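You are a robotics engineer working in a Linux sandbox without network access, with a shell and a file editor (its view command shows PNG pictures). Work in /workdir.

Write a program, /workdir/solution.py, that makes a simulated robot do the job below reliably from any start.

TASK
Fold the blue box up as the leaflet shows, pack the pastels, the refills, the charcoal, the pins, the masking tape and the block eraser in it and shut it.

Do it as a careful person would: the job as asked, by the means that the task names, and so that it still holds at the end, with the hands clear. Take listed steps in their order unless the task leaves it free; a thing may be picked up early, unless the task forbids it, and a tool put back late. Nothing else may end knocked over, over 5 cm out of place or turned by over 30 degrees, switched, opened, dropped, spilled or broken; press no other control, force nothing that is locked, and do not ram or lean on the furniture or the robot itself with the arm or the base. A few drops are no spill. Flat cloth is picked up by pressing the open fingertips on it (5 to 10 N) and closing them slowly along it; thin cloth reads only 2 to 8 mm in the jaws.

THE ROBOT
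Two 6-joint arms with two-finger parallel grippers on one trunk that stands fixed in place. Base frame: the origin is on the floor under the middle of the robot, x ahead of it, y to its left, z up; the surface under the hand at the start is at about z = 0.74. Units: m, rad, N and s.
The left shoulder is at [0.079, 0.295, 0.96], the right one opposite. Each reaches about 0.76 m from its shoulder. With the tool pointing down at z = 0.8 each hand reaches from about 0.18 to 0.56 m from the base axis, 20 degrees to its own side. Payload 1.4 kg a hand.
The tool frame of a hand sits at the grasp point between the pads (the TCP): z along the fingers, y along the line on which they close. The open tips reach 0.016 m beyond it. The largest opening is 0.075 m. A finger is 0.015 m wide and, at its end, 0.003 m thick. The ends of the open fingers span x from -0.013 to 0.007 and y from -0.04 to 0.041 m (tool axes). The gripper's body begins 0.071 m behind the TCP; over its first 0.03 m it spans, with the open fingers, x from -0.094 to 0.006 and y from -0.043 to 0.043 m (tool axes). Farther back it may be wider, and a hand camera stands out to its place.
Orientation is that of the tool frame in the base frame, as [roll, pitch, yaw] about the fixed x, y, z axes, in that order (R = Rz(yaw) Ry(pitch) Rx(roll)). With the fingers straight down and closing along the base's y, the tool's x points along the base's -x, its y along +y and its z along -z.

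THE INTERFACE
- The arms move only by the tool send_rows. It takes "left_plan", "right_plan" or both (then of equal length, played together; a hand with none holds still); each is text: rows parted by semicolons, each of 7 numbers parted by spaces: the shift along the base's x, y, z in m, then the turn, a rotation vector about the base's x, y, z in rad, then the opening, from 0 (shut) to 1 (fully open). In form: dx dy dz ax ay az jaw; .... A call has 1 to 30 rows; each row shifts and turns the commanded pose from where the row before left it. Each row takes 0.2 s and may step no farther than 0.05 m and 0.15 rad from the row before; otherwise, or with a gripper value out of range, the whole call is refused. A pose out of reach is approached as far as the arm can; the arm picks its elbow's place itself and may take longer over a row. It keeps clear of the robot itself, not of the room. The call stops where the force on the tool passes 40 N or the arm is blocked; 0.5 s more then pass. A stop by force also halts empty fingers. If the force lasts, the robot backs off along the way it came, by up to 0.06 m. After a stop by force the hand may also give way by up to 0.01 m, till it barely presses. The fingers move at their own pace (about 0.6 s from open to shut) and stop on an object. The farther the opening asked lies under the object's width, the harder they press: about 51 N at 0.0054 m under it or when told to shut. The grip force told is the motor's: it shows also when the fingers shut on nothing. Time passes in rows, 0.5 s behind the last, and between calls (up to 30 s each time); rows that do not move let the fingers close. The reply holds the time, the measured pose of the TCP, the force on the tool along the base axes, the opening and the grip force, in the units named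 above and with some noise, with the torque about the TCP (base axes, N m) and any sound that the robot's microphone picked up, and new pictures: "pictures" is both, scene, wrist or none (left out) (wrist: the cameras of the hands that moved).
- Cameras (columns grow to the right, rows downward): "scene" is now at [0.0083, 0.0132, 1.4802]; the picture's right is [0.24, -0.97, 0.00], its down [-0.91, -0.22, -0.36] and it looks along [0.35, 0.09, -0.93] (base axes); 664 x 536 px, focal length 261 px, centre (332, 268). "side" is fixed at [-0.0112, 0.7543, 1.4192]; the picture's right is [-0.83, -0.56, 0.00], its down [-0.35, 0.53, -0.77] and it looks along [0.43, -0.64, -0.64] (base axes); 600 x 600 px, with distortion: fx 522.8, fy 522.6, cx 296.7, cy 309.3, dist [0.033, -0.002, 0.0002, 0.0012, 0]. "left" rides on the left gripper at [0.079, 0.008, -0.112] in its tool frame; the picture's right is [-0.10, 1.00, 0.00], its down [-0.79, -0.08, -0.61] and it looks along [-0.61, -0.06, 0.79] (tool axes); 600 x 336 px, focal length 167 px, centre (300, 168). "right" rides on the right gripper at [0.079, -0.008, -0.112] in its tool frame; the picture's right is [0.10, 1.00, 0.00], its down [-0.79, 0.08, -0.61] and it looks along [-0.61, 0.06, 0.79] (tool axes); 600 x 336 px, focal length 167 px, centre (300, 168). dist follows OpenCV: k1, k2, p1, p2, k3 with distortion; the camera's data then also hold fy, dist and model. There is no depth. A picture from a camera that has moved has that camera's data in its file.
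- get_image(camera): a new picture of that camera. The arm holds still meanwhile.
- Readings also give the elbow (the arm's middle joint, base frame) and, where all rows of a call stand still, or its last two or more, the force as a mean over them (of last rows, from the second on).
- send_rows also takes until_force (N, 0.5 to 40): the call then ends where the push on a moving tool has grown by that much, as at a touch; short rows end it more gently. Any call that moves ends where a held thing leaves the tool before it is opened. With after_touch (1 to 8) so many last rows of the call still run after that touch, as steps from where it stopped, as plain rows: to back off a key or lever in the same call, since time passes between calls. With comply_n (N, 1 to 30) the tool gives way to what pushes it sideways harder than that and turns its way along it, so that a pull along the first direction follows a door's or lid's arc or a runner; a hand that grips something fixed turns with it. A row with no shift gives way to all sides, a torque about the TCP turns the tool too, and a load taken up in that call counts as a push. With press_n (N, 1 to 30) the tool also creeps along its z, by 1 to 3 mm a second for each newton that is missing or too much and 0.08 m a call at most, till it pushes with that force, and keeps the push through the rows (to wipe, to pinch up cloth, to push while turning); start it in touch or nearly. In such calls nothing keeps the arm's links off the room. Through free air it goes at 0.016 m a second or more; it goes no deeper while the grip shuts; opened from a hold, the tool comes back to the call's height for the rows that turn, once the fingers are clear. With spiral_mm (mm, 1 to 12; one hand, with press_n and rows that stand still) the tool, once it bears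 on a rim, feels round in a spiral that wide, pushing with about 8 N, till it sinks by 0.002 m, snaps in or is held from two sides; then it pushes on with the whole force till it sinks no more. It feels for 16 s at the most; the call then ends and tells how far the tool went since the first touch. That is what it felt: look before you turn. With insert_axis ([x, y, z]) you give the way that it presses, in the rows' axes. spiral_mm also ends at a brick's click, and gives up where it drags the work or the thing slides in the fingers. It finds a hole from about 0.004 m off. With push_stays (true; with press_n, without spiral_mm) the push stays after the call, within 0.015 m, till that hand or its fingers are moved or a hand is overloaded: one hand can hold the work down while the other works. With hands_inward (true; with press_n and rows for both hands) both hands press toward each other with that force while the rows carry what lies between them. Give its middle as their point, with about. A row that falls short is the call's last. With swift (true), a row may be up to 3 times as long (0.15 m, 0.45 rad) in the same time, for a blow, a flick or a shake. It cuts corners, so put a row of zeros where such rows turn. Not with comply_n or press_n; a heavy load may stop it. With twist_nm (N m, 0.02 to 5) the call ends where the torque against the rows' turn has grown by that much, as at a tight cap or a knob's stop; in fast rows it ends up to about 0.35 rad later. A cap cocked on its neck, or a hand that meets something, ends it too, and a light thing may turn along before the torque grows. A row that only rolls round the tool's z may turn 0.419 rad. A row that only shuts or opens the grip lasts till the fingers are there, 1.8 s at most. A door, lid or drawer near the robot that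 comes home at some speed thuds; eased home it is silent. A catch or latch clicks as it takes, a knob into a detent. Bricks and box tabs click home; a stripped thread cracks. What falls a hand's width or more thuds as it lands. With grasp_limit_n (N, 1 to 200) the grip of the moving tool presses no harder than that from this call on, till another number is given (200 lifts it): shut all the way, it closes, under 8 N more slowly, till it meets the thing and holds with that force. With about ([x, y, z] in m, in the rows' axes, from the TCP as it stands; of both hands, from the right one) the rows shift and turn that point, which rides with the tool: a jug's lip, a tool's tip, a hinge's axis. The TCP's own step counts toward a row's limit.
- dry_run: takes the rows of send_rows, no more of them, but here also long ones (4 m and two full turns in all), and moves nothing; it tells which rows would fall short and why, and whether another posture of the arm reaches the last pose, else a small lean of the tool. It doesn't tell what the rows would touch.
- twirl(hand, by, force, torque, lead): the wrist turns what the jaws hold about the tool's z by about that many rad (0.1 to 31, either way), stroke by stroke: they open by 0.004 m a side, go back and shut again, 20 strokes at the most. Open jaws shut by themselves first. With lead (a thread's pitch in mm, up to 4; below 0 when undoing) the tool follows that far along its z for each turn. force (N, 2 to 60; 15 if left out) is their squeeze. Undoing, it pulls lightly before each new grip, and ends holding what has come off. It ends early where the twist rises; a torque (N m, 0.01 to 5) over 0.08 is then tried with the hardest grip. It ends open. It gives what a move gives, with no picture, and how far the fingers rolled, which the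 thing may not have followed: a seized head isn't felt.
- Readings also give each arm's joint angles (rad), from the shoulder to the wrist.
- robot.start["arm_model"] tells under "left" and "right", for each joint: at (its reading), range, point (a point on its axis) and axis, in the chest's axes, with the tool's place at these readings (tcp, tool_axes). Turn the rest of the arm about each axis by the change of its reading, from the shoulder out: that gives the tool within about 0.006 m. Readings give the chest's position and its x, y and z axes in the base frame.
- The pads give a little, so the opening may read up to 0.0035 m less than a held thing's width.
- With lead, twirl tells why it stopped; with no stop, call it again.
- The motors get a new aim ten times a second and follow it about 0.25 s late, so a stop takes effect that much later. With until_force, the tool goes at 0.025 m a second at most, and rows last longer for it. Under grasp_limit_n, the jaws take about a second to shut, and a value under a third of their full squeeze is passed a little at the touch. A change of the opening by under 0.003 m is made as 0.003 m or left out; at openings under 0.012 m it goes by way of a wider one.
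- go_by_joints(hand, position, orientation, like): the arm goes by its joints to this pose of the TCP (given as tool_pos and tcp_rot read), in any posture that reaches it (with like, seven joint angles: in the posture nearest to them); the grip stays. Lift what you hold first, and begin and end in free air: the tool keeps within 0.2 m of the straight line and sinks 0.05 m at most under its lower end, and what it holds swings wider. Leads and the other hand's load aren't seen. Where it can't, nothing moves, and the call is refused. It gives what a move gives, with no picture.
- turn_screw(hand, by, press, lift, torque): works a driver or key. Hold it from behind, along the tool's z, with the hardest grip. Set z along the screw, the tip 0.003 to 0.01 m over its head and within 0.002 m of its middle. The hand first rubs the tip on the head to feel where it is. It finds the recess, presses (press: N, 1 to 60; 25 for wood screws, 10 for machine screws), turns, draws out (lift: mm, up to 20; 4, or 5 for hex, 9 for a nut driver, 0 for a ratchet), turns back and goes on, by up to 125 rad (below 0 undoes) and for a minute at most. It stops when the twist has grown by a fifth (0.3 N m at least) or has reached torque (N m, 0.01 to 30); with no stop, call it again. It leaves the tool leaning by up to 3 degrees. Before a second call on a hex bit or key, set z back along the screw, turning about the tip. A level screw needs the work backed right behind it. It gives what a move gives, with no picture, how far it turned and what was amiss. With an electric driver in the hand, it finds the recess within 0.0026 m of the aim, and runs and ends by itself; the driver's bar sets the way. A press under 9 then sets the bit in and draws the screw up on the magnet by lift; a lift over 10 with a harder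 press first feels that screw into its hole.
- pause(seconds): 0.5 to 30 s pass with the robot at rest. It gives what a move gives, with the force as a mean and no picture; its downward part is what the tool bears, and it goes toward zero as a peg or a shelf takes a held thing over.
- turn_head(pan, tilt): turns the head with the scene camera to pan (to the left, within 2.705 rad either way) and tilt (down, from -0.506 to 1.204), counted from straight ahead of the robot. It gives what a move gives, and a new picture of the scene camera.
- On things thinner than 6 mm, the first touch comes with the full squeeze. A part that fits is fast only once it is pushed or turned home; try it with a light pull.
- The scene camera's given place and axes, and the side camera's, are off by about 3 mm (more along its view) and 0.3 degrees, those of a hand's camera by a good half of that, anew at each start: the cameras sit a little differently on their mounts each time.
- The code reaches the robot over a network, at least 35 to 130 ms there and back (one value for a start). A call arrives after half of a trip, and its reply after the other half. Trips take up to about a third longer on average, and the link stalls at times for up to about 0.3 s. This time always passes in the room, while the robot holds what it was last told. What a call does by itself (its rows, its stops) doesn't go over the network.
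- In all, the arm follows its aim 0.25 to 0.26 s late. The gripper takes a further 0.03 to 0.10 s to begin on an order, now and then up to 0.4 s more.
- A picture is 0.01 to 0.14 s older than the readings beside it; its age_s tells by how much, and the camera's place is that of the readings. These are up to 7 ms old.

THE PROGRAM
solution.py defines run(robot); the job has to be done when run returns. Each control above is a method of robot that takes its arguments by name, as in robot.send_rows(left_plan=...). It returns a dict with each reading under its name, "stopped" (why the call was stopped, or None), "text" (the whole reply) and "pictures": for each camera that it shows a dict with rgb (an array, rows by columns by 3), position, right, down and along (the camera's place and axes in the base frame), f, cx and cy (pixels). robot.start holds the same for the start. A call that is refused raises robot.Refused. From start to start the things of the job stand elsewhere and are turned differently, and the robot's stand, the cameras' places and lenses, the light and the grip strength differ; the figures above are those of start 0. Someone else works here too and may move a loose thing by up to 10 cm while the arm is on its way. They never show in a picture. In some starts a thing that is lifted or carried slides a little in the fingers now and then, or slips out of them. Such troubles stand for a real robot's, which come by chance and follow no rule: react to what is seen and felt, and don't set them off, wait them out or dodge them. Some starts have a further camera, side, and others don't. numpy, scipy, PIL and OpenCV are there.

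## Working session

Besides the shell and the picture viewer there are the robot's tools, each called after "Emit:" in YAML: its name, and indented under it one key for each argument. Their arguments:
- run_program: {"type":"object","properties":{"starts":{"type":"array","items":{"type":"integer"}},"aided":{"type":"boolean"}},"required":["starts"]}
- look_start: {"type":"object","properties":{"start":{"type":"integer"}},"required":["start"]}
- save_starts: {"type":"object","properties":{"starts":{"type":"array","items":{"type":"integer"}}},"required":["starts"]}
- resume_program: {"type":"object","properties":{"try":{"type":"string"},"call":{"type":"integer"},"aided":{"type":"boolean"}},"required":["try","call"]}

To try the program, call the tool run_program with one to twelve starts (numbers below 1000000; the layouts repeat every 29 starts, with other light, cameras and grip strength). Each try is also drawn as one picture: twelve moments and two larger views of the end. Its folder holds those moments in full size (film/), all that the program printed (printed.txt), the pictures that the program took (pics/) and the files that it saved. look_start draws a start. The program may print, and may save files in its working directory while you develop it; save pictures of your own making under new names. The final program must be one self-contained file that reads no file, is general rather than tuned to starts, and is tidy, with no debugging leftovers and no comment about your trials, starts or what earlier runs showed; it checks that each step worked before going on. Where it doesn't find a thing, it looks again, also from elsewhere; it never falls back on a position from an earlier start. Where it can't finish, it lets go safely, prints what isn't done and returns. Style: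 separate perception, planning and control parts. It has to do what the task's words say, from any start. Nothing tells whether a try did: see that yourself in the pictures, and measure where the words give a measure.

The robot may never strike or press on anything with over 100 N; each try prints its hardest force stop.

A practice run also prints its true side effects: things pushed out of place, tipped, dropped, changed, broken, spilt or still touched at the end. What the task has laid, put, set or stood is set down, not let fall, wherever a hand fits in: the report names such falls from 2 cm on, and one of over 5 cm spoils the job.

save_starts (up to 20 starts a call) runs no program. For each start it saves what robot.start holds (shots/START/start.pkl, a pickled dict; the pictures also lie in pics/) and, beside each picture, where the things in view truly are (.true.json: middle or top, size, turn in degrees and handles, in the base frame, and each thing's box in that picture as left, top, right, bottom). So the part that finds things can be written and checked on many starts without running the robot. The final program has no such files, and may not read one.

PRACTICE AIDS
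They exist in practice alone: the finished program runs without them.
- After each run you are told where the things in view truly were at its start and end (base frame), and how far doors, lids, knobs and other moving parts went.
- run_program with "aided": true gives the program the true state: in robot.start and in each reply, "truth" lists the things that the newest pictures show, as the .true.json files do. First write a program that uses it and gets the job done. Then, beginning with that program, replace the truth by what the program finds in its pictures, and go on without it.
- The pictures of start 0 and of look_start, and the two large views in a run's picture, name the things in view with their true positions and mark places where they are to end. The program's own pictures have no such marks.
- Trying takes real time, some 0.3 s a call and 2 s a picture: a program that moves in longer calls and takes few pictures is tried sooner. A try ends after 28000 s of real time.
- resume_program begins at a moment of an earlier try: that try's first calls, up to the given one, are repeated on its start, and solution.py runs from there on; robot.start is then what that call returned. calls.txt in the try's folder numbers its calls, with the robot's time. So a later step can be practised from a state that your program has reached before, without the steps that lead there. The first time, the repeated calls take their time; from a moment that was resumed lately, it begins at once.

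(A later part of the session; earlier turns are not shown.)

```bash
cd /workdir; cat dev/sk.py
```

```text
class Crease:
    """hinge point (mm, box frame), heading of the panel when flat, its length, the hand and its heading"""
    def __init__(s,name,p,out,L,h,yaw,tilt=0,width=143): s.name=name; s.tilt=tilt; s.width=width; s.p=np.array([*p,0.]); s.e=np.array([np.cos(out*D),np.sin(out*D),0]); s.L=L; s.h=h; s.yaw=yaw; s.k=np.sign(np.sin((out-yaw)*D))
def straddle(g,c,d,z,gap,roll,jaw,press=0,share=0):
    at=np.array([0,-c.k*(gap/2+3*(roll>0))/1e3,0.0165]); w=pt(g,c.p-c.e*(d+3*(roll>0)*np.cos(roll*D))+[0,0,z],c.yaw,0,c.k*roll,jaw,(0,0,-press),at)
    w.at=at+[0,c.k*gap*share/1e3,0]; return w
def inner(g,c):
    p=where(g,c.h,[0,-c.k*g.arm[c.h].gap/2,0.0165]); return -(p-c.p)@c.e,p[2]
def stroke(g,c,th,top):
    h=c.h; go=lambda w,**k:g.go(**{h:w},**k); reach=c.L*np.cos(th*D); d=min(18,74-8-reach); gap=min(75,d+reach+9)
    go([straddle(g,c,d,12,gap,-2,gap/75),straddle(g,c,d,7,gap,-2,gap/75)],hold=1,grasp_limit_n=200); g.settle(h,n=2)
    go(straddle(g,c,d,2.8,gap,-2,gap/75,20,0.3),step=0.004)
    go(straddle(g,c,d,2.8,d+reach,-2,0,20,0.3),hold=4,grasp_limit_n=12); dbg(g,'pinch',[h],[h])
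    if not MOCK: d,z=inner(g,c); gap=g.arm[h].gap*1e3
    else: z=2.8; gap=d+reach
    up=c.L*np.sin(th*D); path=[]
    for roll in np.arange(2,top+1,4):
        a=roll*D+np.arcsin(min((up+d*np.sin(roll*D))/c.L,0.75)); gap=d*np.cos(roll*D)+c.L*np.cos(a-roll*D)
        path.append(straddle(g,c,d,z,gap,roll,0,18))
    go(path,ang=0.08); dbg(g,'rolled',[h],[h])
    gap=g.arm[h].gap*1e3
    if not MOCK and gap<8: return True
    go(straddle(g,c,d,z+4,75,top,1),hold=2,grasp_limit_n=200); go(straddle(g,c,18,14,75,0,1)); dbg(g,'rest',[],[h])
MOCK=globals().get('MOCK',False)
def hold(g,h,p,F=14,tilt=20,yaw=None,first=True):
    yaw=azim(g,h,[*p,0]) if yaw is None else yaw; P=lambda z,F=0:pt(g,[*p,z],yaw,tilt,0,0.2,(0,0,-F),CO)
    (g.swing if first else g.go)(**{h:P(80)}); g.go(**{h:P(10)},hold=1); g.settle(h,n=1); g.go(**{h:P(2.8,F)},step=0.004); g.held=[h,P(2.8,F)]
def unhold(g,h,dz=80):
    w=W(g.aim(h),g.arm[h].jaw); g.go(**{h:[w.but((0,0,8)),w.but((0,0,dz))]})
TN={'near':'left side','far':'right side','front':'front wall','top':'wall top','inner':'inner wall','back':'back wall','lid':'lid','flap':'lid flap'}
for _n,_m in(('near','left'),('far','right')): TN.update({_n+'_fear':_m+' front ear',_n+'_bear':_m+' back ear',_n+'_wing':_m+' lid wing'})
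def sync(g,cams,tag='cal',move=0.005):
    if MOCK: return
    g.shoot(['scene'])
    for n,m in TN.items():
        t=g.truth.get('blue box '+m)
        if t: g.box.ang[n]=t['now']
    g.see(cams,tag,move=move,reaches=(10,5,2))
def pinch(g,c,th=0,top=44,n=9,P=20,lim=12,d=7,share=0.45):
    h=c.h; go=lambda w,**k:g.go(**{h:w},**k); reach=c.L*np.cos(th*D); gap=min(75,d+reach+6); r0=-3.2
    go([straddle(g,c,d,14,gap,r0,gap/75),straddle(g,c,d,7,gap,r0,gap/75)],hold=1); g.settle(h,n=2)
    go(straddle(g,c,d,2.8,gap,r0,gap/75,P,share),step=0.004)
    w=straddle(g,c,d-1,2.8,gap-7,r0,0,P,share); g.arm[h].jaw=0; go(w,hold=4,grasp_limit_n=lim); dbg(g,'pinch',[h],[h])
    g0=g.arm[h].gap*1e3 if not MOCK else d+reach
    if not MOCK: d,z=inner(g,c)
    go([straddle(g,c,d,2.8,g0,top*i/n,0,P-3) for i in range(n+1)],ang=0.14); dbg(g,'rolled',[h],[h])
    g.arm[h].jaw=1; go([straddle(g,c,d,6,g0+20,top,1),straddle(g,c,d,6,g0+20,top,1),straddle(g,c,15,14,75,0,1)],grasp_limit_n=200); dbg(g,'rest',[],[h])
def pad(g,c,x,z,jaw=0.5,F=(0,0,0),roll=0):
    return pt(g,c.p+c.e*x+[0,0,z],c.yaw,c.tilt,c.k*roll,jaw,F,[0.006*(c.tilt>0),c.k*jaw*0.0375,0.0165])
def arc(g,c,th,jaw=1):
    a=th*D; r=c.L-13; bias=np.interp(th,[0,20,90,150],[0,4,5,0])
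    if th<=90: return pad(g,c,c.L*np.cos(a)+1.4*np.sin(a)-bias,max(1.5,1.4+c.L*np.sin(a)-13),jaw)
    return pad(g,c,r*np.cos(a)+1.4*np.sin(a)-bias,1.4+r*np.sin(a)-1.4*np.cos(a),jaw)
def reenter(robot,path,n):
    g=resume(robot,path); g.n=n
    for a in g.arm.values(): a.read(robot.start); a.rebase(); a.jaw=min(1,a.gap/0.075)
    return g
def moment(width,th,rest): return width*np.interp(th,[45,86,120,160],[1.7,1.25,1.0,0.9])*np.clip((th-rest)/25,0,1)
def both(g,h,ws,**k):
    o,w=g.held; return g.go(**{h:ws,o:[w.but(F=w.F-x.F*[1,1,0]*0.8) for x in ws]},**k)
def sweep(g,c,th0,N=5,stages=(160,),jaw=0.6,wait=0):
    h=c.h; go=lambda w,**k:g.go(**{h:w},**k); x0=c.L*np.cos(th0*D); z0=c.L*np.sin(th0*D); ov=min(11,z0+0.5); r=c.L-11
    def A(th,f=1):
        a=th*D; M=moment(c.width,th,th0)*f; o=np.interp(th,[40,70],[ov,11])
        if th<=90: return pad(g,c,c.L*np.cos(a)+1.4*np.sin(a),1.4+c.L*np.sin(a)-o,jaw,-c.e*max(N*f,M/c.L/max(np.sin(a),0.6)))
        return pad(g,c,r*np.cos(a)+1.4*np.sin(a),1.4+r*np.sin(a)-1.4*np.cos(a),jaw,M/r*(-c.e*np.sin(a)+[0,0,np.cos(a)]))
    z=1.4+z0-ov; go([pad(g,c,x0+14,max(z+25,60),jaw),pad(g,c,x0+14,z+3,jaw)],hold=1); g.settle(h,n=1); both(g,h,[pad(g,c,x0+8,z,jaw),A(th0)],hold=1); t=th0
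    for b in stages:
        both(g,h,[A(x) for x in np.r_[np.arange(t+6,50,6),np.linspace(max(52,t),b,10)]]); t=b
        if wait and not MOCK:
            for w in range(0,wait,30): g.took(g.r.pause(seconds=min(30,wait-w)))
            dbg(g,'held',[h],[h])
    both(g,h,[A(x,max(0,(x-90)/(t-89))) for x in np.arange(t,89,-22)]+[pad(g,c,20,60,jaw)]); dbg(g,'end',[],[h])
def ear(g,side,which,stages=(146,),tip=16):
    name=side+'_'+which; s=-1 if side=='near' else 1; w,v0=(-1,-70.8) if which=='fear' else (1,70.5); a0=g.box.ang[name]; r=42 if s>0 else 37; j=0.45
    def A(a,jaw,z=tip,at=None):
        psi=w*(90+s*a); e=w*(90+s*(a if at is None else at))*D
        return pt(g,[s*96.4+r*np.cos(e),v0+r*np.sin(e),z],psi+180*(s>0),jaw=jaw)
    first=lambda h:next((a for a in np.arange(max(a0,0),56,4) if all(reach(g,h,x.G) is not None for x in(A(a,0,at=a0),A(a,0),A(a,0,75,a0)))),None)
    work=lambda h:first(h) is not None and [A(first(h),j,75,a0),A(first(h),j,at=a0)]+[A(a,0) for a in(45,70,95,120,146)]+[A(88,0.3,75)]
    h=arrange(g,work,[{**g.box.ang,name:a} for a in(a0,90,120,146)],[(u,v) for v in(-40*w,-100*w,-150*w) for u in(0,-50*s,50*s)]); a1=first(h)
    transit(g,h,A(a1,j,75,a0)); g.go(**{h:A(a1,j,55,a0)},hold=1); g.settle(h,n=1); g.go(**{h:A(a1,j,at=a0)},hold=1); g.settle(h,n=1)
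    g.arm[h].jaw=0; g.go(**{h:A(a1,0)},hold=4,grasp_limit_n=40); dbg(g,'grip',[h],[h]); t=a1
    for b in stages:
        g.go(**{h:[A(x,0) for x in np.linspace(t,b,int(np.ceil((b-t)/6))+1)[1:]]}); t=b
        if b>130 and not MOCK: g.took(g.r.pause(seconds=4))
        dbg(g,'ear%d'%b,[h],[h])
    g.go(**{h:[A(x,0) for x in np.linspace(t,88,11)[1:]]}); g.arm[h].jaw=0.3; g.go(**{h:[A(88,0.3)]*3+[A(88,0.3,75)]},grasp_limit_n=200); dbg(g,'end',[],[h])
    if not MOCK and tru(g,TN[name])<60 and tru(g,TN[name])!=-99: raise Stop('ear')
def lift(g,c,n,need=10):
    for i in range(4):
        g.go(**{c.h:straddle(g,c,10,70,75,0,1)}); sync(g,[c.h])
        if g.box.ang[n]>=need: return
        pinch(g,c,max(0,g.box.ang[n]),lim=15)
        if MOCK: g.box.ang[n]=15
def strip(a,name,r):
    """point (v,z) on the outer face of a front panel, r from its crease"""
    return app(frames(dict(zip(('front','top','inner'),a)))[name],[0,(PANELS[name][1][1]-r)/1e3,0])[1:]*1e3
def two(g,u,tilt,L,gap,rho,F): return pt(g,[u,*L],0,tilt,rho,gap/75,[0,*F],[0,gap/2e3,0.0165])
def tuck(g,h='right',u=-8,tilt=10):
    f0,t0,i0=[g.box.ang[n] for n in('front','top','inner')]; R=42
    def behind(f,F=0,out=0):
        a=[f,t0,i0]; p=strip(a,'front',47)+14*np.array([np.sin(R*D),-np.cos(R*D)]) if f<90-R else strip(a,'front',34)
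        return two(g,u,tilt,p+[-out,0]+75*np.array([np.cos(R*D),np.sin(R*D)]),75,R,(F,0))
    def on(Th,r=35):
        x=(Th-88-t0-i0)/2; a=[88,t0+x,i0+x]; rho,Fv,Fz=[np.interp(Th,[158,180,205,230],y) for y in([R,28,12,0],[5,4,3,1],[0,-3,-4,-4])]
        L=strip(a,'inner',r); return two(g,u,tilt,L,(L[0]-strip(a,'front',30)[0])/np.cos(rho*D),rho,(Fv,Fz))
    A=[behind(f0,0,9)]+[behind(f,f/17) for f in np.linspace(max(50,f0),86,3)]; B=[on(x) for x in np.linspace(83+t0+i0,230,4)]
    C=lambda z,F=0,rho=-1:two(g,u,tilt,(-66,z),9.5,rho,(0,-F)).but(jaw=0)
    arrange(g,lambda h:A+B+[C(15)],[{**g.box.ang,'front':90,'top':a,'inner':a} for a in(45,90)],[(u,v) for v in(35,50) for u in(0,-40,40)],23,[h])
    transit(g,h,A[0].but((0,-25,45))); g.go(**{h:A[0].but((0,-14,12))},hold=1); g.settle(h,n=1); g.go(**{h:A[0]},hold=1)
    both(g,h,A[1:],step=0.012); dbg(g,'raised',[h],[h,'scene']); both(g,h,B,step=0.012); dbg(g,'over',[h],[h,'scene'])
    both(g,h,[two(g,u,tilt,(-56,22),19.5,-1,(0,0)),C(22)],step=0.012,hold=4); dbg(g,'shut',[h],[h,'scene'])
    both(g,h,[C(22)],hold=3,grasp_limit_n=15); dbg(g,'light',[h],[h,'scene'])
    both(g,h,[C(19,20),C(16,28)],step=0.002,hold=2); dbg(g,'down',[h],[h,'scene'])
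    both(g,h,[C(16).but(jaw=0.5)]*2+[C(86).but(jaw=0.5)],grasp_limit_n=200); dbg(g,'end',[],[h,'scene'])
def chain(a,r):
    """point (v,z) on the strip's middle plane, r beyond the inner crease (below 0: on the wall top)"""
    f,t,i=np.cumsum(a)*D; e=lambda x:np.array([-np.cos(x),np.sin(x)])
    return np.array([-74.1,1.4])+47.1*e(f)+(6.7+min(r,0))*e(t)+max(r,0)*e(i)
def crack(g,h='right',u=-15,lap=1.5):
    def K(p,Th,gap=2.8,M=0,F=(0,0)):
        w=pt(g,[u,*p],0,0,90-Th,0 if gap<3 else gap/75,[0,*F],[-0.0015,(1.4-gap/2)/1e3,0.0165]); w.M=g.box.B[:3,0]*-M; return w
    A=lambda a,r,*x,**k:K(chain(a,r),sum(a),*x,**k); line=lambda a,b,r,M,n=6:[A(x,r,M=M) for x in np.linspace(a,b,n)[1:]]
    a0=[g.box.ang[n] for n in('front','top','inner')]; e=chain(a0,44.7); d=min(16,(e[1]-5.5)/np.sin(43*D)); p0=e+d*np.array([np.cos(43*D),-np.sin(43*D)]); deep=lap-6.7
    P=[K(p0+[-25,50],43,25),K(p0+[-14,1],43,25),K(p0+[-2,0],43,25),A([8,5,32],41-d,25,F=(1,2)),A([30,6,28],25,25,F=(3,1)),A([55,5,25],20,25,F=(3,0)),A([80,4,24],16,25,F=(3,0)),A([70,2,20],10,20),A([62,2,20],6,14)]
    arrange(g,lambda h:P+[A([35,10,100],6),A([35,105,0],deep),A([40,62,0],55,30)],[g.box.ang],[(u,v) for v in(50,100) for u in(0,-40,40)],23,[h])
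    transit(g,h,P[0]); g.go(**{h:P[1]},hold=1); g.settle(h,n=1); both(g,h,P[2:4],step=0.01); dbg(g,'wedge',[h],[h]); both(g,h,P[4:7],step=0.015); dbg(g,'raised',[h],[h]); g.go(**{h:P[7:]},hold=1)
    g.arm[h].jaw=0; g.go(**{h:A([62,2,20],6)},hold=3,grasp_limit_n=200); dbg(g,'grip1',[h],[h])
    g.go(**{h:line([62,2,20],[35,10,100],6,0.25,10)},hold=5); dbg(g,'bent1',[h],[h]); g.go(**{h:line([35,10,100],[62,2,12],6,0,8)}); dbg(g,'back',[h],[h])
    g.arm[h].jaw=14/75; g.go(**{h:[A([62,2,8],6,14)]*3+[A([62,0,0],deep,14)]},hold=1); g.settle(h,n=2,tol=0.0006)
    g.arm[h].jaw=0; g.go(**{h:A([62,0,0],deep)},hold=4); dbg(g,'grip2',[h],[h])
    g.go(**{h:line([62,0,0],[55,40,0],deep,0.35)+line([55,40,0],[32,110,0],deep,0.3,9)},hold=15); dbg(g,'bent2',[h],[h])
    g.go(**{h:line([32,110,0],[42,65,0],deep,0.05,5)}); g.arm[h].jaw=0.5; g.go(**{h:[A([42,65,0],deep,25).but(jaw=0.5)]*3+[A([42,65,0],60,25).but(jaw=0.5)]}); dbg(g,'end',[],[h,'scene'])
def options(name,p,out,L,width,tilts=(0,)):
    return [Crease(name,p,out,L,h,(out+s*90+180)%360-180,t,width) for t in tilts for h in HANDS for s in(1,-1)]
def room(g,h,ws):
    Q=[reach(g,h,w.G) for w in ws]
    return -99 if any(q is None for q in Q) else min(min(100*slack(g.kin[h],q),off_body(balls_at(g.kin[h],q,w.jaw))) for q,w in zip(Q,ws))
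def turn_up(g,name,p,out,L,width,cmd,spots,wait=5):
    sc,c=max(((room(g,c.h,[straddle(g,c,10,70,75,0,1),straddle(g,c,7,2.8,52,-3,0.7),straddle(g,c,7,2.8,46,44,0.7)]),c) for c in options(name,p,out,L,width)),key=lambda x:x[0])
    print('  pinch by',c.h,c.yaw,'%.0f'%sc); release(g); transit(g,c.h,straddle(g,c,10,70,75,0,1)); lift(g,c,name,12); th0=g.box.ang[name]
    work=lambda c:[pad(g,c,x,z,0.6) for x,z in((L+14,60),(L+14,3),(0,L-11),(-L+11,10))]
    C={h:max((c for c in options(name,p,out,L,width,(0,12,25)) if c.h==h),key=lambda c:min(room(g,h,work(c)),12)-0.1*c.tilt) for h in HANDS}
    h=arrange(g,lambda h:work(C[h]),[{**g.box.ang,name:a} for a in(th0,90,140)],spots,23); c=C[h]; print('  sweep by',c.h,c.yaw,c.tilt)
    transit(g,h,work(c)[0]); sweep(g,c,th0,stages=(cmd,),wait=wait)
    if MOCK: g.box.ang[name]=0.6*(cmd-10)
    else: g.box.ang[name]=tru(g,TN[name])

def dirn(a): return np.array([np.cos(a*D),np.sin(a*D)])
def rear(b,l,d,f=0,r=0,out=0):
    """point (v,z): d along the lid, then r along the flap, out off its outer face"""
    return np.array([74.1,1.4])+47.1*dirn(b)+d*dirn(b+l)+r*dirn(b+l+f)+out*dirn(b+l+f-90)
def raise_back(g,h='left',u=-10,tilt=25):
    f0=g.box.ang['flap']
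    def K(b,r=21,gap=0,F=0): f=min(f0,f0-b*0.35,80-b*0.7); return pt(g,[u,*rear(b,0,138,f,r)],0,tilt,b+f-90,gap/75,[0,*F*dirn(b+90)])
    def U(b,off=0,F=0): a=max(b,48); return pt(g,[u,*rear(b,0,138,out=1.4)-22*dirn(a)+off*dirn(a-90)],0,tilt,-58,0,[0,*F*dirn(b+90)],[0,-0.003,0.0165])
    up=[K(b,F=1.3) for b in np.linspace(0,50,8)[1:]]; P=[K(0,75,30),K(0,21,30)]; out=[K(24,21,30),K(24,65,30)]
    arrange(g,lambda h:P+up[::2]+out+[U(20,15),U(92)],[{**g.box.ang,'back':92,'lid':10}],[(u,v) for v in(0,20) for u in(0,-40,40)],20,[h])
    transit(g,h,P[0]); g.go(**{h:P[1]},hold=1); g.settle(h,n=1); g.arm[h].jaw=0; g.go(**{h:K(0)},hold=4,grasp_limit_n=25); dbg(g,'grip',[h],[h])
    g.go(**{h:up},hold=3); dbg(g,'up',[h],[h,'scene']); g.go(**{h:[K(b) for b in(41,32,24)]})
    g.arm[h].jaw=0.4; g.go(**{h:[out[0]]*3+out[1:]+[U(22,30).but((0,25,45)),U(22,30)]},grasp_limit_n=200); dbg(g,'end',[h],[h,'scene'])
    g.go(**{h:[U(b,0,1.3) for b in np.linspace(22,94,10)]},hold=15); dbg(g,'up2',[h],[h,'scene']); g.go(**{h:[U(b) for b in(80,65,50)]+[U(48,25),U(48,25).but((0,30,30))]}); dbg(g,'end',[],[h,'scene'])
def shut(g,u=-10,tilt=0):
    b0,l0,f0=[g.box.ang[n] for n in('back','lid','flap')]
    def L(p,gap,rho,F=(0,0),F2=0,side=3):
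        w=pt(g,[u,*p],0,tilt,-rho,gap/75,[0,*F],[0,-(gap/2+side)/1e3,0.0165]); w.F=w.F+g.box.B[:3,1]*-F2; return w
    face=lambda b,l,d,F,out=0,gap=45:L(rear(b,l,d,out=1.4+out),gap,66,F*dirn(90+b+l))
    def span(l,F,off=4,F2=0,d=50):
        p=rear(90,l,d,out=1.4); e=np.array([75.5+off,34])-p; return L(p,np.hypot(*e),-np.arctan2(e[1],e[0])/D,F*dirn(np.interp(l,[30,57,90],[220,256,268])),F2,np.interp(l,[25,55],[3,0]))
    R=lambda p,F=(0,0),rho=48:pt(g,[u,*p],0,tilt,rho,0,[0,*F],[-0.0015,0,0.0165])
    flap=lambda l,f,F,r=22,out=2:R(rear(90,l,138,f,r,out),F*dirn(180+l+f))
    P0=face(b0,l0,42,0,12); P=[face(b,min(l0,4),42+(b-b0)/15,2.5) for b in np.linspace(b0,90,6)]
    G=lambda z,gap,F=0:pt(g,[u,-70.8,z],0,10,0,gap/75,(0,0,-F)); K=lambda rho,F=2,off=0:pt(g,[u,-75.5-off,28+rho/8],0,10,rho,0.4,(0,F,0),[-0.0015,-0.015,0.0165])
    release(g); transit(g,'right',G(85,35)); g.go(right=G(27,35),hold=1); g.settle('right',n=1); g.arm['right'].jaw=0; g.go(right=G(27,0),hold=4,grasp_limit_n=200); g.go(right=G(27,0,8))
    transit(g,'left',P0.but((0,85,50))); g.go(left=P0,hold=1); g.settle('left',n=1); g.go(left=P,step=0.015); dbg(g,'lean',HANDS,['right','scene'])
    g.go(right=[G(27,0),K(0),K(20),K(40),K(55)],hold=1); dbg(g,'backstop',HANDS,['right','scene'])
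    g.go(left=[face(90,18,48,4,gap=50)]+[span(l,6) for l in(30,38,46,52,57)],right=[K(55,F) for F in(3,4,4,3,2,1)],step=0.01); dbg(g,'wings',HANDS,['right','scene'])
    g.go(right=[K(55,0,6),K(55,0,60).but((0,0,25)),flap(64,f0,0,out=20).but((0,-45,0))]); g.go(left=span(64,6.5)); dbg(g,'alone',HANDS,['right','scene'])
    g.go(right=flap(64,f0,0,out=15),left=span(64,6.5,0),hold=1); g.settle('right',n=1); dbg(g,'ajar',HANDS,['right','scene'])
    g.go(left=[span(64,7,0,x) for x in(0,0,1,3,4)],right=[flap(64,f,F) for f,F in zip(np.linspace(f0,108,5),(0,2,4,5,6))],step=0.008,hold=1); dbg(g,'flap',HANDS,['right','scene'])
    g.go(left=[span(l,7,0,4) for l in(70,76,82)],right=[flap(70,108,6),flap(76,106,6,17),flap(82,102,6,10)],step=0.008,hold=1); dbg(g,'enter',HANDS,['right','scene'])
    g.go(left=[span(84,7,0),span(90,10,0)],right=[R((-85,66)),R((-85,80))],step=0.01,hold=1); dbg(g,'down',HANDS,['right','scene'])
    g.go(left=span(90,0).but((0,15,30),jaw=1),right=R((-100,110))); dbg(g,'free',[],['right','scene'])
```

```bash
cd /workdir; cat dev/view.py dev/mock.py dev/off.py dev/e33.py dev/e30.py dev/e32.py; ls runs | tail -20; ls start0 start0/pics; ls shots/5 shots/5/pics
```

```text
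# view.py run cols scale sel...   (shows logged views cropped about the box)
import sys,os,glob
for f in('base','vis','est'): exec(open(f'/workdir/dev/{f}.py').read())
run=sorted(glob.glob('/workdir/runs/*'+sys.argv[1]+'*'))[-1]; cols=int(sys.argv[2]); size=int(sys.argv[3]); cams=sys.argv[4].split(','); sel=sys.argv[5:]
L=pickle.load(open(run+'/log.pkl','rb')); ims=[]
def want(r):
    if not sel: return True
    for s in sel:
        if s[0].isdigit():
            a,b=(s.split('-')+[s])[:2]
            if int(a)<=r['n']<=int(b): return True
        elif r['tag'].startswith(s): return True
for r in L:
    if not want(r): continue
    for v in r['V']:
        if v['name'] not in cams: continue
        c=v['c']; M=inv(v['C'])@r['B']; sc=3
        im=draw(c,M,r['ang'],sc) if os.environ.get('O') else cv2.resize((255*(c['rgb'][...,::-1]/255.)**0.65).astype(np.uint8),None,fx=sc,fy=sc,interpolation=cv2.INTER_CUBIC)
        if v['name'] in HANDS: im=im[0:240*sc,120*sc:480*sc] if not os.environ.get('F') else im[:300*sc,75*sc:525*sc]
        else:
            ctr=np.array(eval(os.environ.get('C','0,30,30')))/1e3; Q=app(M,ctr); p=pix(c,Q); w=float(os.environ.get('W',0.22))*c['f']/Q[2]
            im=cv2.getRectSubPix(im,(int(2*w*sc),int(w*sc*4/3)),tuple(map(float,p*sc)))
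        im=cv2.resize(im,(size,size*2//3),interpolation=cv2.INTER_AREA if im.shape[1]>size else cv2.INTER_CUBIC)
        cv2.putText(im,'%d %s'%(r['n'],r['tag']),(3,14),0,0.5,(0,0,255),1,cv2.LINE_AA); ims.append(im)
while len(ims)%cols: ims.append(0*ims[0])
cv2.imwrite('/workdir/tmp/a.png',np.vstack([np.hstack(ims[i:i+cols]) for i in range(0,len(ims),cols)])); print(run,len(ims))
# mock.py exp.py starts... : runs the plan with ideal arms, prints tight spots
exec(open('/workdir/dev/off.py').read())
import io,contextlib,os
PLAY=np.zeros(6); KP=KP*1e9; MOCK=True
def _grid(x,y,z): return np.array(np.meshgrid(x,y,z)).reshape(3,-1).T/1e3
HULL=np.r_[_grid(np.linspace(-94,6,5),np.linspace(-43,43,4),[-71,-101]),_grid([60,98],[-22,22],[-100,-135]),_grid([-79,-44,-9],[-35,0,35],[-130,-165])]
def hull_gap(G,box):
    P=app(inv(box.B)@G,HULL); F=frames(box.ang); best=(P[:,2].min()*1e3,'table')
    for n,(_,_,_,poly) in PANELS.items():
        Q=app(inv(F[n]),P)*1e3; lo=np.min(poly,0); hi=np.max(poly,0)
        d=np.linalg.norm(np.maximum(np.c_[lo-Q[:,:2],-Q[:,2]],np.c_[Q[:,:2]-hi,Q[:,2]-2.8]).clip(0),axis=1).min(); best=min(best,(d,n))
    return best
def balls_q(h,q,jaw):
    k=KIN[h]; p,R,P,_=k.fk(q,True); L=_S[:,:3].copy(); L[:4,1]+=37.5*jaw*np.array([1,-1,1,-1])
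    m=np.minimum(q-k.rng[:,0],k.rng[:,1]-q); m[2]=q[2]-0.55
    return np.r_[app(T(R,p),L/1e3),_NJ@P]*1e3,np.r_[_S[:,3],_th[52:58]],(m.min(),'j%d'%m.argmin()),T(R,p)
_row=Arm.row
def row(s,qd,jaw,load=np.zeros(6)): s.tr=getattr(s,'tr',[])+[(qd,jaw)]; return _row(s,qd,jaw,load)
Arm.row=row
def send(s,rows,hold=0,free=(),**kw):
    import traceback
    s.n+=1; n=max(len(r) for r in rows.values()); s.t+=0.2*(n+hold)+0.6
    fr=[f for f in traceback.extract_stack() if f.filename=='EXP']; loc='%s:%d'%(fr[-1].name,fr[-1].lineno) if fr else 'lib'
    for i in range(n):
        X={h:balls_q(h,*(s.arm[h].tr[i] if h in rows else (s.arm[h].q,s.arm[h].jaw))) for h in HANDS}; A,r=X['left'][:2]; B=X['right'][0]
        def note(k,v,lim,extra=''):
            if v<lim and v<TIGHT.get((loc,k),(9e9,))[0]: TIGHT[loc,k]=(v,extra)
        note('arms',(np.linalg.norm(A[:,None]-B,axis=2)-r-r[:,None]).min(),18)
        for h in rows:
            C=X[h][0]; note('body '+h[0],(np.linalg.norm(np.maximum(np.c_[C[:,0]-170,C[:,2]-868],0),axis=1)-r).min(),12); note('joint '+h[0],X[h][2][0]*100,4,X[h][2][1])
            if s.box and os.environ.get('TR') and h==os.environ['TR']: print(loc,np.round(app(inv(s.box.B)@X[h][3],[[0,k*0.0375*s.arm[h].tr[i][1],0.0165] for k in(1,-1)])*1e3).ravel())
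            if s.box: d,nm=hull_gap(X[h][3],s.box); note('hull '+h[0],d,6,nm)
    for h in rows: a=s.arm[h]; a.q=a.qd.copy(); a.gap=a.jaw*0.075; a.tr=[]
    return True
Rig.send=send; Rig.see=lambda s,*a,**k:[]; Rig.mark=Rig.save=Rig.took=lambda *a,**k:None
def dbg(*a,**k): pass
class Fake:
    def __getattr__(s,k): return lambda *a,**k:{}
def begin(robot):
    g=Rig(robot); g.cal.mu[:]=0; g.swing(**{h:(PARK[h],1) for h in HANDS}); b=truth(robot.n)['blue box']; g.box=Box(*b['centre'][:2],b['yaw']*D); G[0]=g; return g
exec(compile('\n'.join(open(f).read() for f in sys.argv[1].split(',')),'EXP','exec'))
G=[0]
for n in map(int,sys.argv[2:]):
    TIGHT={}; r=Fake(); r.start=start(n); r.n=n; err=''
    with contextlib.redirect_stdout(sys.stdout if os.environ.get('V') else io.StringIO()):
        try: run(r)
        except RuntimeError as e:
            import traceback; err=' FAIL %s @%s'%(e,['%s:%d'%(f.name,f.lineno) for f in traceback.extract_tb(e.__traceback__) if f.filename=='EXP'])
    print(n,'y%.0f t%.0f'%(truth(n)['blue box']['centre'][1]*1e3,G[0].t),'; '.join('%s %s %.0f%s'%(*k,v[0],v[1] and ' '+v[1]) for k,v in TIGHT.items()),err)
import json,glob,sys
for f in('base','vis','est','rig'): exec(open(f'/workdir/dev/{f}.py').read())
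def start(n): return pickle.load(open(f'/workdir/shots/{n}/start.pkl','rb'))
def truth(n):
    o={}
    for f in glob.glob(f'/workdir/shots/{n}/pics/*.true.json'):
        j=json.load(open(f)); j=j if isinstance(j,list) else next(v for v in j.values() if isinstance(v,list))
        for t in j: o[t['name']]=t
    return o
st=start(0); KIN={h:Kin(st['arm_model'][h],st['chest position'],st['chest axes']) for h in HANDS}
def feas(h,G):
    k=KIN[h]; q,e=k.ik(G[:3,3],G[:3,:3],k.seed(G),40)
    return e<5e-4 and q[2]>0.55 and (np.minimum(q-k.rng[:,0],k.rng[:,1]-q)>0.03).all()
_th=np.load('/workdir/tmp/sph.npy'); _S=_th[:52].reshape(13,4); _NJ=np.array([[0,0,1,0,0,0],[0,0,0,1,0,0],[0,0,.33,.67,0,0],[0,0,.67,.33,0,0],[0,0,0,0,1,0],[0,0,0,.5,.5,0]])
def balls(h,G,jaw):
    k=KIN[h]; q,e=k.ik(G[:3,3],G[:3,:3],k.seed(G),40); P=k.fk(q,True)[2]; L=_S[:,:3].copy(); L[:4,1]+=37.5*jaw*np.array([1,-1,1,-1])
    marg=min(np.minimum(q-k.rng[:,0],k.rng[:,1]-q).min(),q[2]-0.55) if e<5e-4 else -9
    return np.r_[app(G,L/1e3),_NJ@P]*1e3,np.r_[_S[:,3],_th[52:58]],marg
def clear(L,R):
    """(arm-arm mm, body mm left/right, joint margins)"""
    A,r,ml=balls('left',*L); B,_,mr=balls('right',*R)
    body=lambda C:(np.linalg.norm(np.maximum(np.c_[C[:,0]-170,C[:,2]-868],0),axis=1)-r).min()
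    return (np.linalg.norm(A[:,None]-B,axis=2)-r-r[:,None]).min(),body(A),body(B),ml,mr
MOCK=globals().get('MOCK',False)
def run(robot):
    if MOCK: g=begin(robot); g.box.B=boxT(0.375,g.box.B[1,3],0); g.box.ang.update(near=89,far=89,near_fear=90,far_fear=90,near_bear=84,far_bear=84,front=90,top=81,inner=98,near_wing=97,far_wing=78,flap=66)
    else: g=resume(robot,'/workdir/runs/051_start5/state_back.pkl'); g.box.B=boxT(0.376,-0.107,-3*D)
    try:
        g.box.ang.update(back=39,lid=9.5,flap=57); shut(g); release(g); g.mark('shut')
    except Stop as e: print('Stop',str(e)[:80])
    finally: g.save()
MOCK=globals().get('MOCK',False)
def run(robot):
    if MOCK: g=begin(robot); g.box.B=boxT(0.375,g.box.B[1,3],0); g.box.ang.update(near=83,far=83,near_fear=84,far_fear=84,near_bear=84,far_bear=84)
    else: g=resume(robot,'/workdir/runs/048_start5/state_front.pkl')
    try:
        g.box.ang.update(front=51,top=53,inner=60); tuck(g); release(g); g.mark('front')
    except Stop as e: print('Stop',str(e)[:80])
    finally: g.save()
MOCK=globals().get('MOCK',False)
def run(robot):
    if MOCK: g=begin(robot); g.box.B=boxT(0.375,g.box.B[1,3],0); g.box.ang.update(near=89,far=89,near_fear=90,far_fear=90,near_bear=84,far_bear=84,front=90,top=81,inner=98,near_wing=97,far_wing=78,flap=66)
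    else: g=resume(robot,'/workdir/runs/050_start5/state_lidparts.pkl')
    try:
        c=Crease('far_wing',(92,203),0,39,'left',-90,0,125); arrange(g,lambda h:[pad(g,c,x,z,0.6) for x,z in((53,60),(0,28),(-28,10))],[g.box.ang],[(-40,140)],23,['left'])
        transit(g,'left',pad(g,c,25,70,0.6)); sync(g,['left']); sweep(g,c,78,stages=(152,),wait=5)
        raise_back(g); release(g); g.mark('back')
        if MOCK: g.box.ang.update(back=50); shut(g)
    except Stop as e: print('Stop',str(e)[:80])
    finally: g.save()
036_start5
037_start5
038_start5
039_start5
040_start5
041_start5
042_start5
043_start5
044_start5
045_start5
046_start5
047_start5
048_start5
049_start5
050_start5
051_start5
052_start5
053_start5
054_start5
055_start5
start0:
pics

start0/pics:
000_left.json
000_left.png
000_right.json
000_right.png
000_scene.json
000_scene.png
000_side.json
000_side.png
shots/5:
pics
start.pkl

shots/5/pics:
000_left.json
000_left.png
000_left.true.json
000_right.json
000_right.png
000_right.true.json
000_scene.json
000_scene.png
000_scene.true.json
000_side.json
000_side.png
000_side.true.json
```

View /workdir/start0/pics/000_side.png

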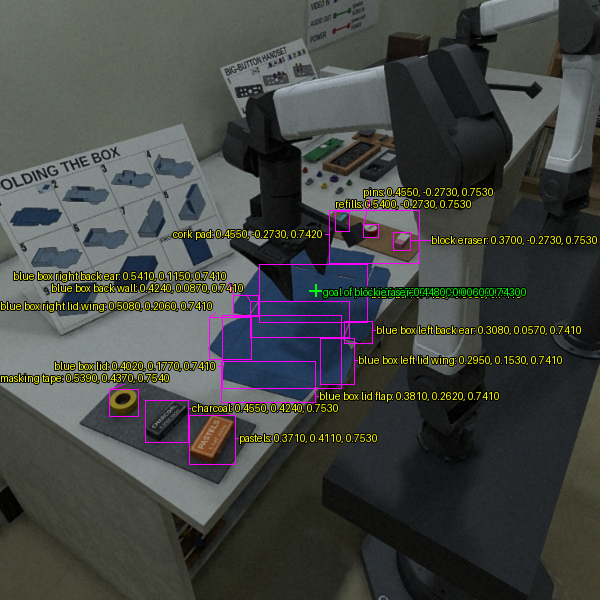

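```bash
cd /workdir; cat runs/054_start5/printed.txt | cut -c1-260; echo; cat runs/055_start5/printed.txt | cut -c1-260; W=0.17 python3 dev/view.py 054 3 520 scene,right
```

```text
  arrange left 11 [(-40, -25), 85, 42]
#549 lean |l -5,84,27.7 -6,52,84.7 F-2,3,6 g65.2/2 |r -44,-22,5.1 -30,-23,5.4 F-2,5,18 g14.3/0 |box 375,-110,741 y-3 t0 back_wall=91 left_front_ear=90 inner_wall=97 front_wall=89 wall_top=82 lid=28 left_side=89 left_back_ear=90
#552 alone |l -4,90,17.4 -4,55,72.3 F-0,0,2 g65.0/0 |r -51,-92,103.1 -36,-93,103.2 F1,0,-3 g14.6/0 |box 374,-180,741 y-2 t0 lid=10 back_wall=51 left_lid_wing=97
#555 wings |l -8,93,23.8 -8,41,57.7 F-5,3,2 g61.9/0 |r -8,-124,117.2 F-5,3,1 g0.0/43 |box 370,-214,741 y-4 t0 back_wall=48 lid_flap=57
#559 ajar |l -8,89,22.6 -8,41,56.5 F-3,1,1 g58.8/0 |r -8,-77,110.4 F2,1,1 g0.0/43 |box 370,-215,742 y-4 t0 back_wall=47 left_back_ear=86
#562 flap |l -8,82,25.2 -8,35,60.6 F-2,0,2 g58.8/0 |r -13,-47,92.9 F2,-2,0 g0.0/43 |box 371,-216,742 y-4 t0 right_back_ear=86 right_lid_wing=88
#565 enter |l -9,76,29.6 -9,24,51.7 F-7,5,2 g55.7/0 |r -13,-55,66.5 F0,0,2 g0.0/43 |box 371,-221,741 y-4 t0 lid=11 back_wall=54
#568 down |l -8,92,25.6 -8,40,36.9 F-4,5,2 g52.9/0 |r -10,-88,82.9 F3,0,-3 g0.0/43 |box 371,-221,741 y-4 t0 back_wall=52
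#571 free |box 370,-222,744 y-3 t2 back_wall=56
MARK shut call 572 t 857

#549 lean |l -8,92,51.4 -8,74,92.5 F-4,4,3 g44.8/0 |r -10,-71,27.8 -10,-80,28.0 F-0,-1,1 g8.7/56 |box 374,-113,742 y-3 t1 wall_top=81 inner_wall=99 front_wall=90 lid=4 left_front_ear=90 back_wall=87 left_back_ear=89 right_back_ear=89
#552 backstop |l -8,91,51.5 -8,73,92.6 F-3,4,3 g44.8/0 |r -13,-60,58.2 -9,-78,34.2 F-4,0,1 g30.0/0 |box 374,-107,768 y-2 t16 wall_top=80 back_wall=74 left_back_ear=88 lid=1
#555 wings |l -11,103,19.2 -10,54,56.7 F-5,13,2 g62.2/0 |r -9,-69,51.8 -5,-87,28.6 F-0,-9,4 g30.0/2 |box 377,-123,744 y-1 t2 back_wall=91 left_back_ear=111 right_back_ear=111
#559 alone |l -5,91,24.0 -6,39,59.0 F-6,4,2 g62.7/0 |r -8,-123,119.1 F4,-2,-2 g0.0/43 |box 372,-212,741 y-4 t0 back_wall=55 left_lid_wing=97 lid_flap=57
#563 ajar |l -5,89,21.6 -5,40,56.1 F1,-1,2 g59.6/0 |r -9,-78,111.3 F-1,1,2 g0.0/44 |box 372,-214,742 y-4 t0 back_wall=54 left_back_ear=86 left_side=89
#566 flap |l -7,81,24.7 -6,34,60.5 F-5,4,2 g59.6/0 |r -11,-48,91.8 F-2,-1,1 g0.0/43 |box 372,-216,742 y-4 t1 right_back_ear=87
#569 enter |l -8,76,29.0 -8,25,51.6 F-6,5,1 g56.6/0 |r -11,-54,64.1 F1,-2,1 g0.0/43 |box 372,-222,741 y-3 t0 lid=2 back_wall=60
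#572 down |l -7,94,22.8 -7,42,34.3 F-7,5,2 g53.5/0 |r -10,-85,80.2 F2,-1,-3 g0.0/43 |box 372,-222,741 y-3 t0 back_wall=57
#575 free |box 371,-222,747 y-3 t4 back_wall=60
MARK shut call 576 t 858
/workdir/runs/054_start5 18
```

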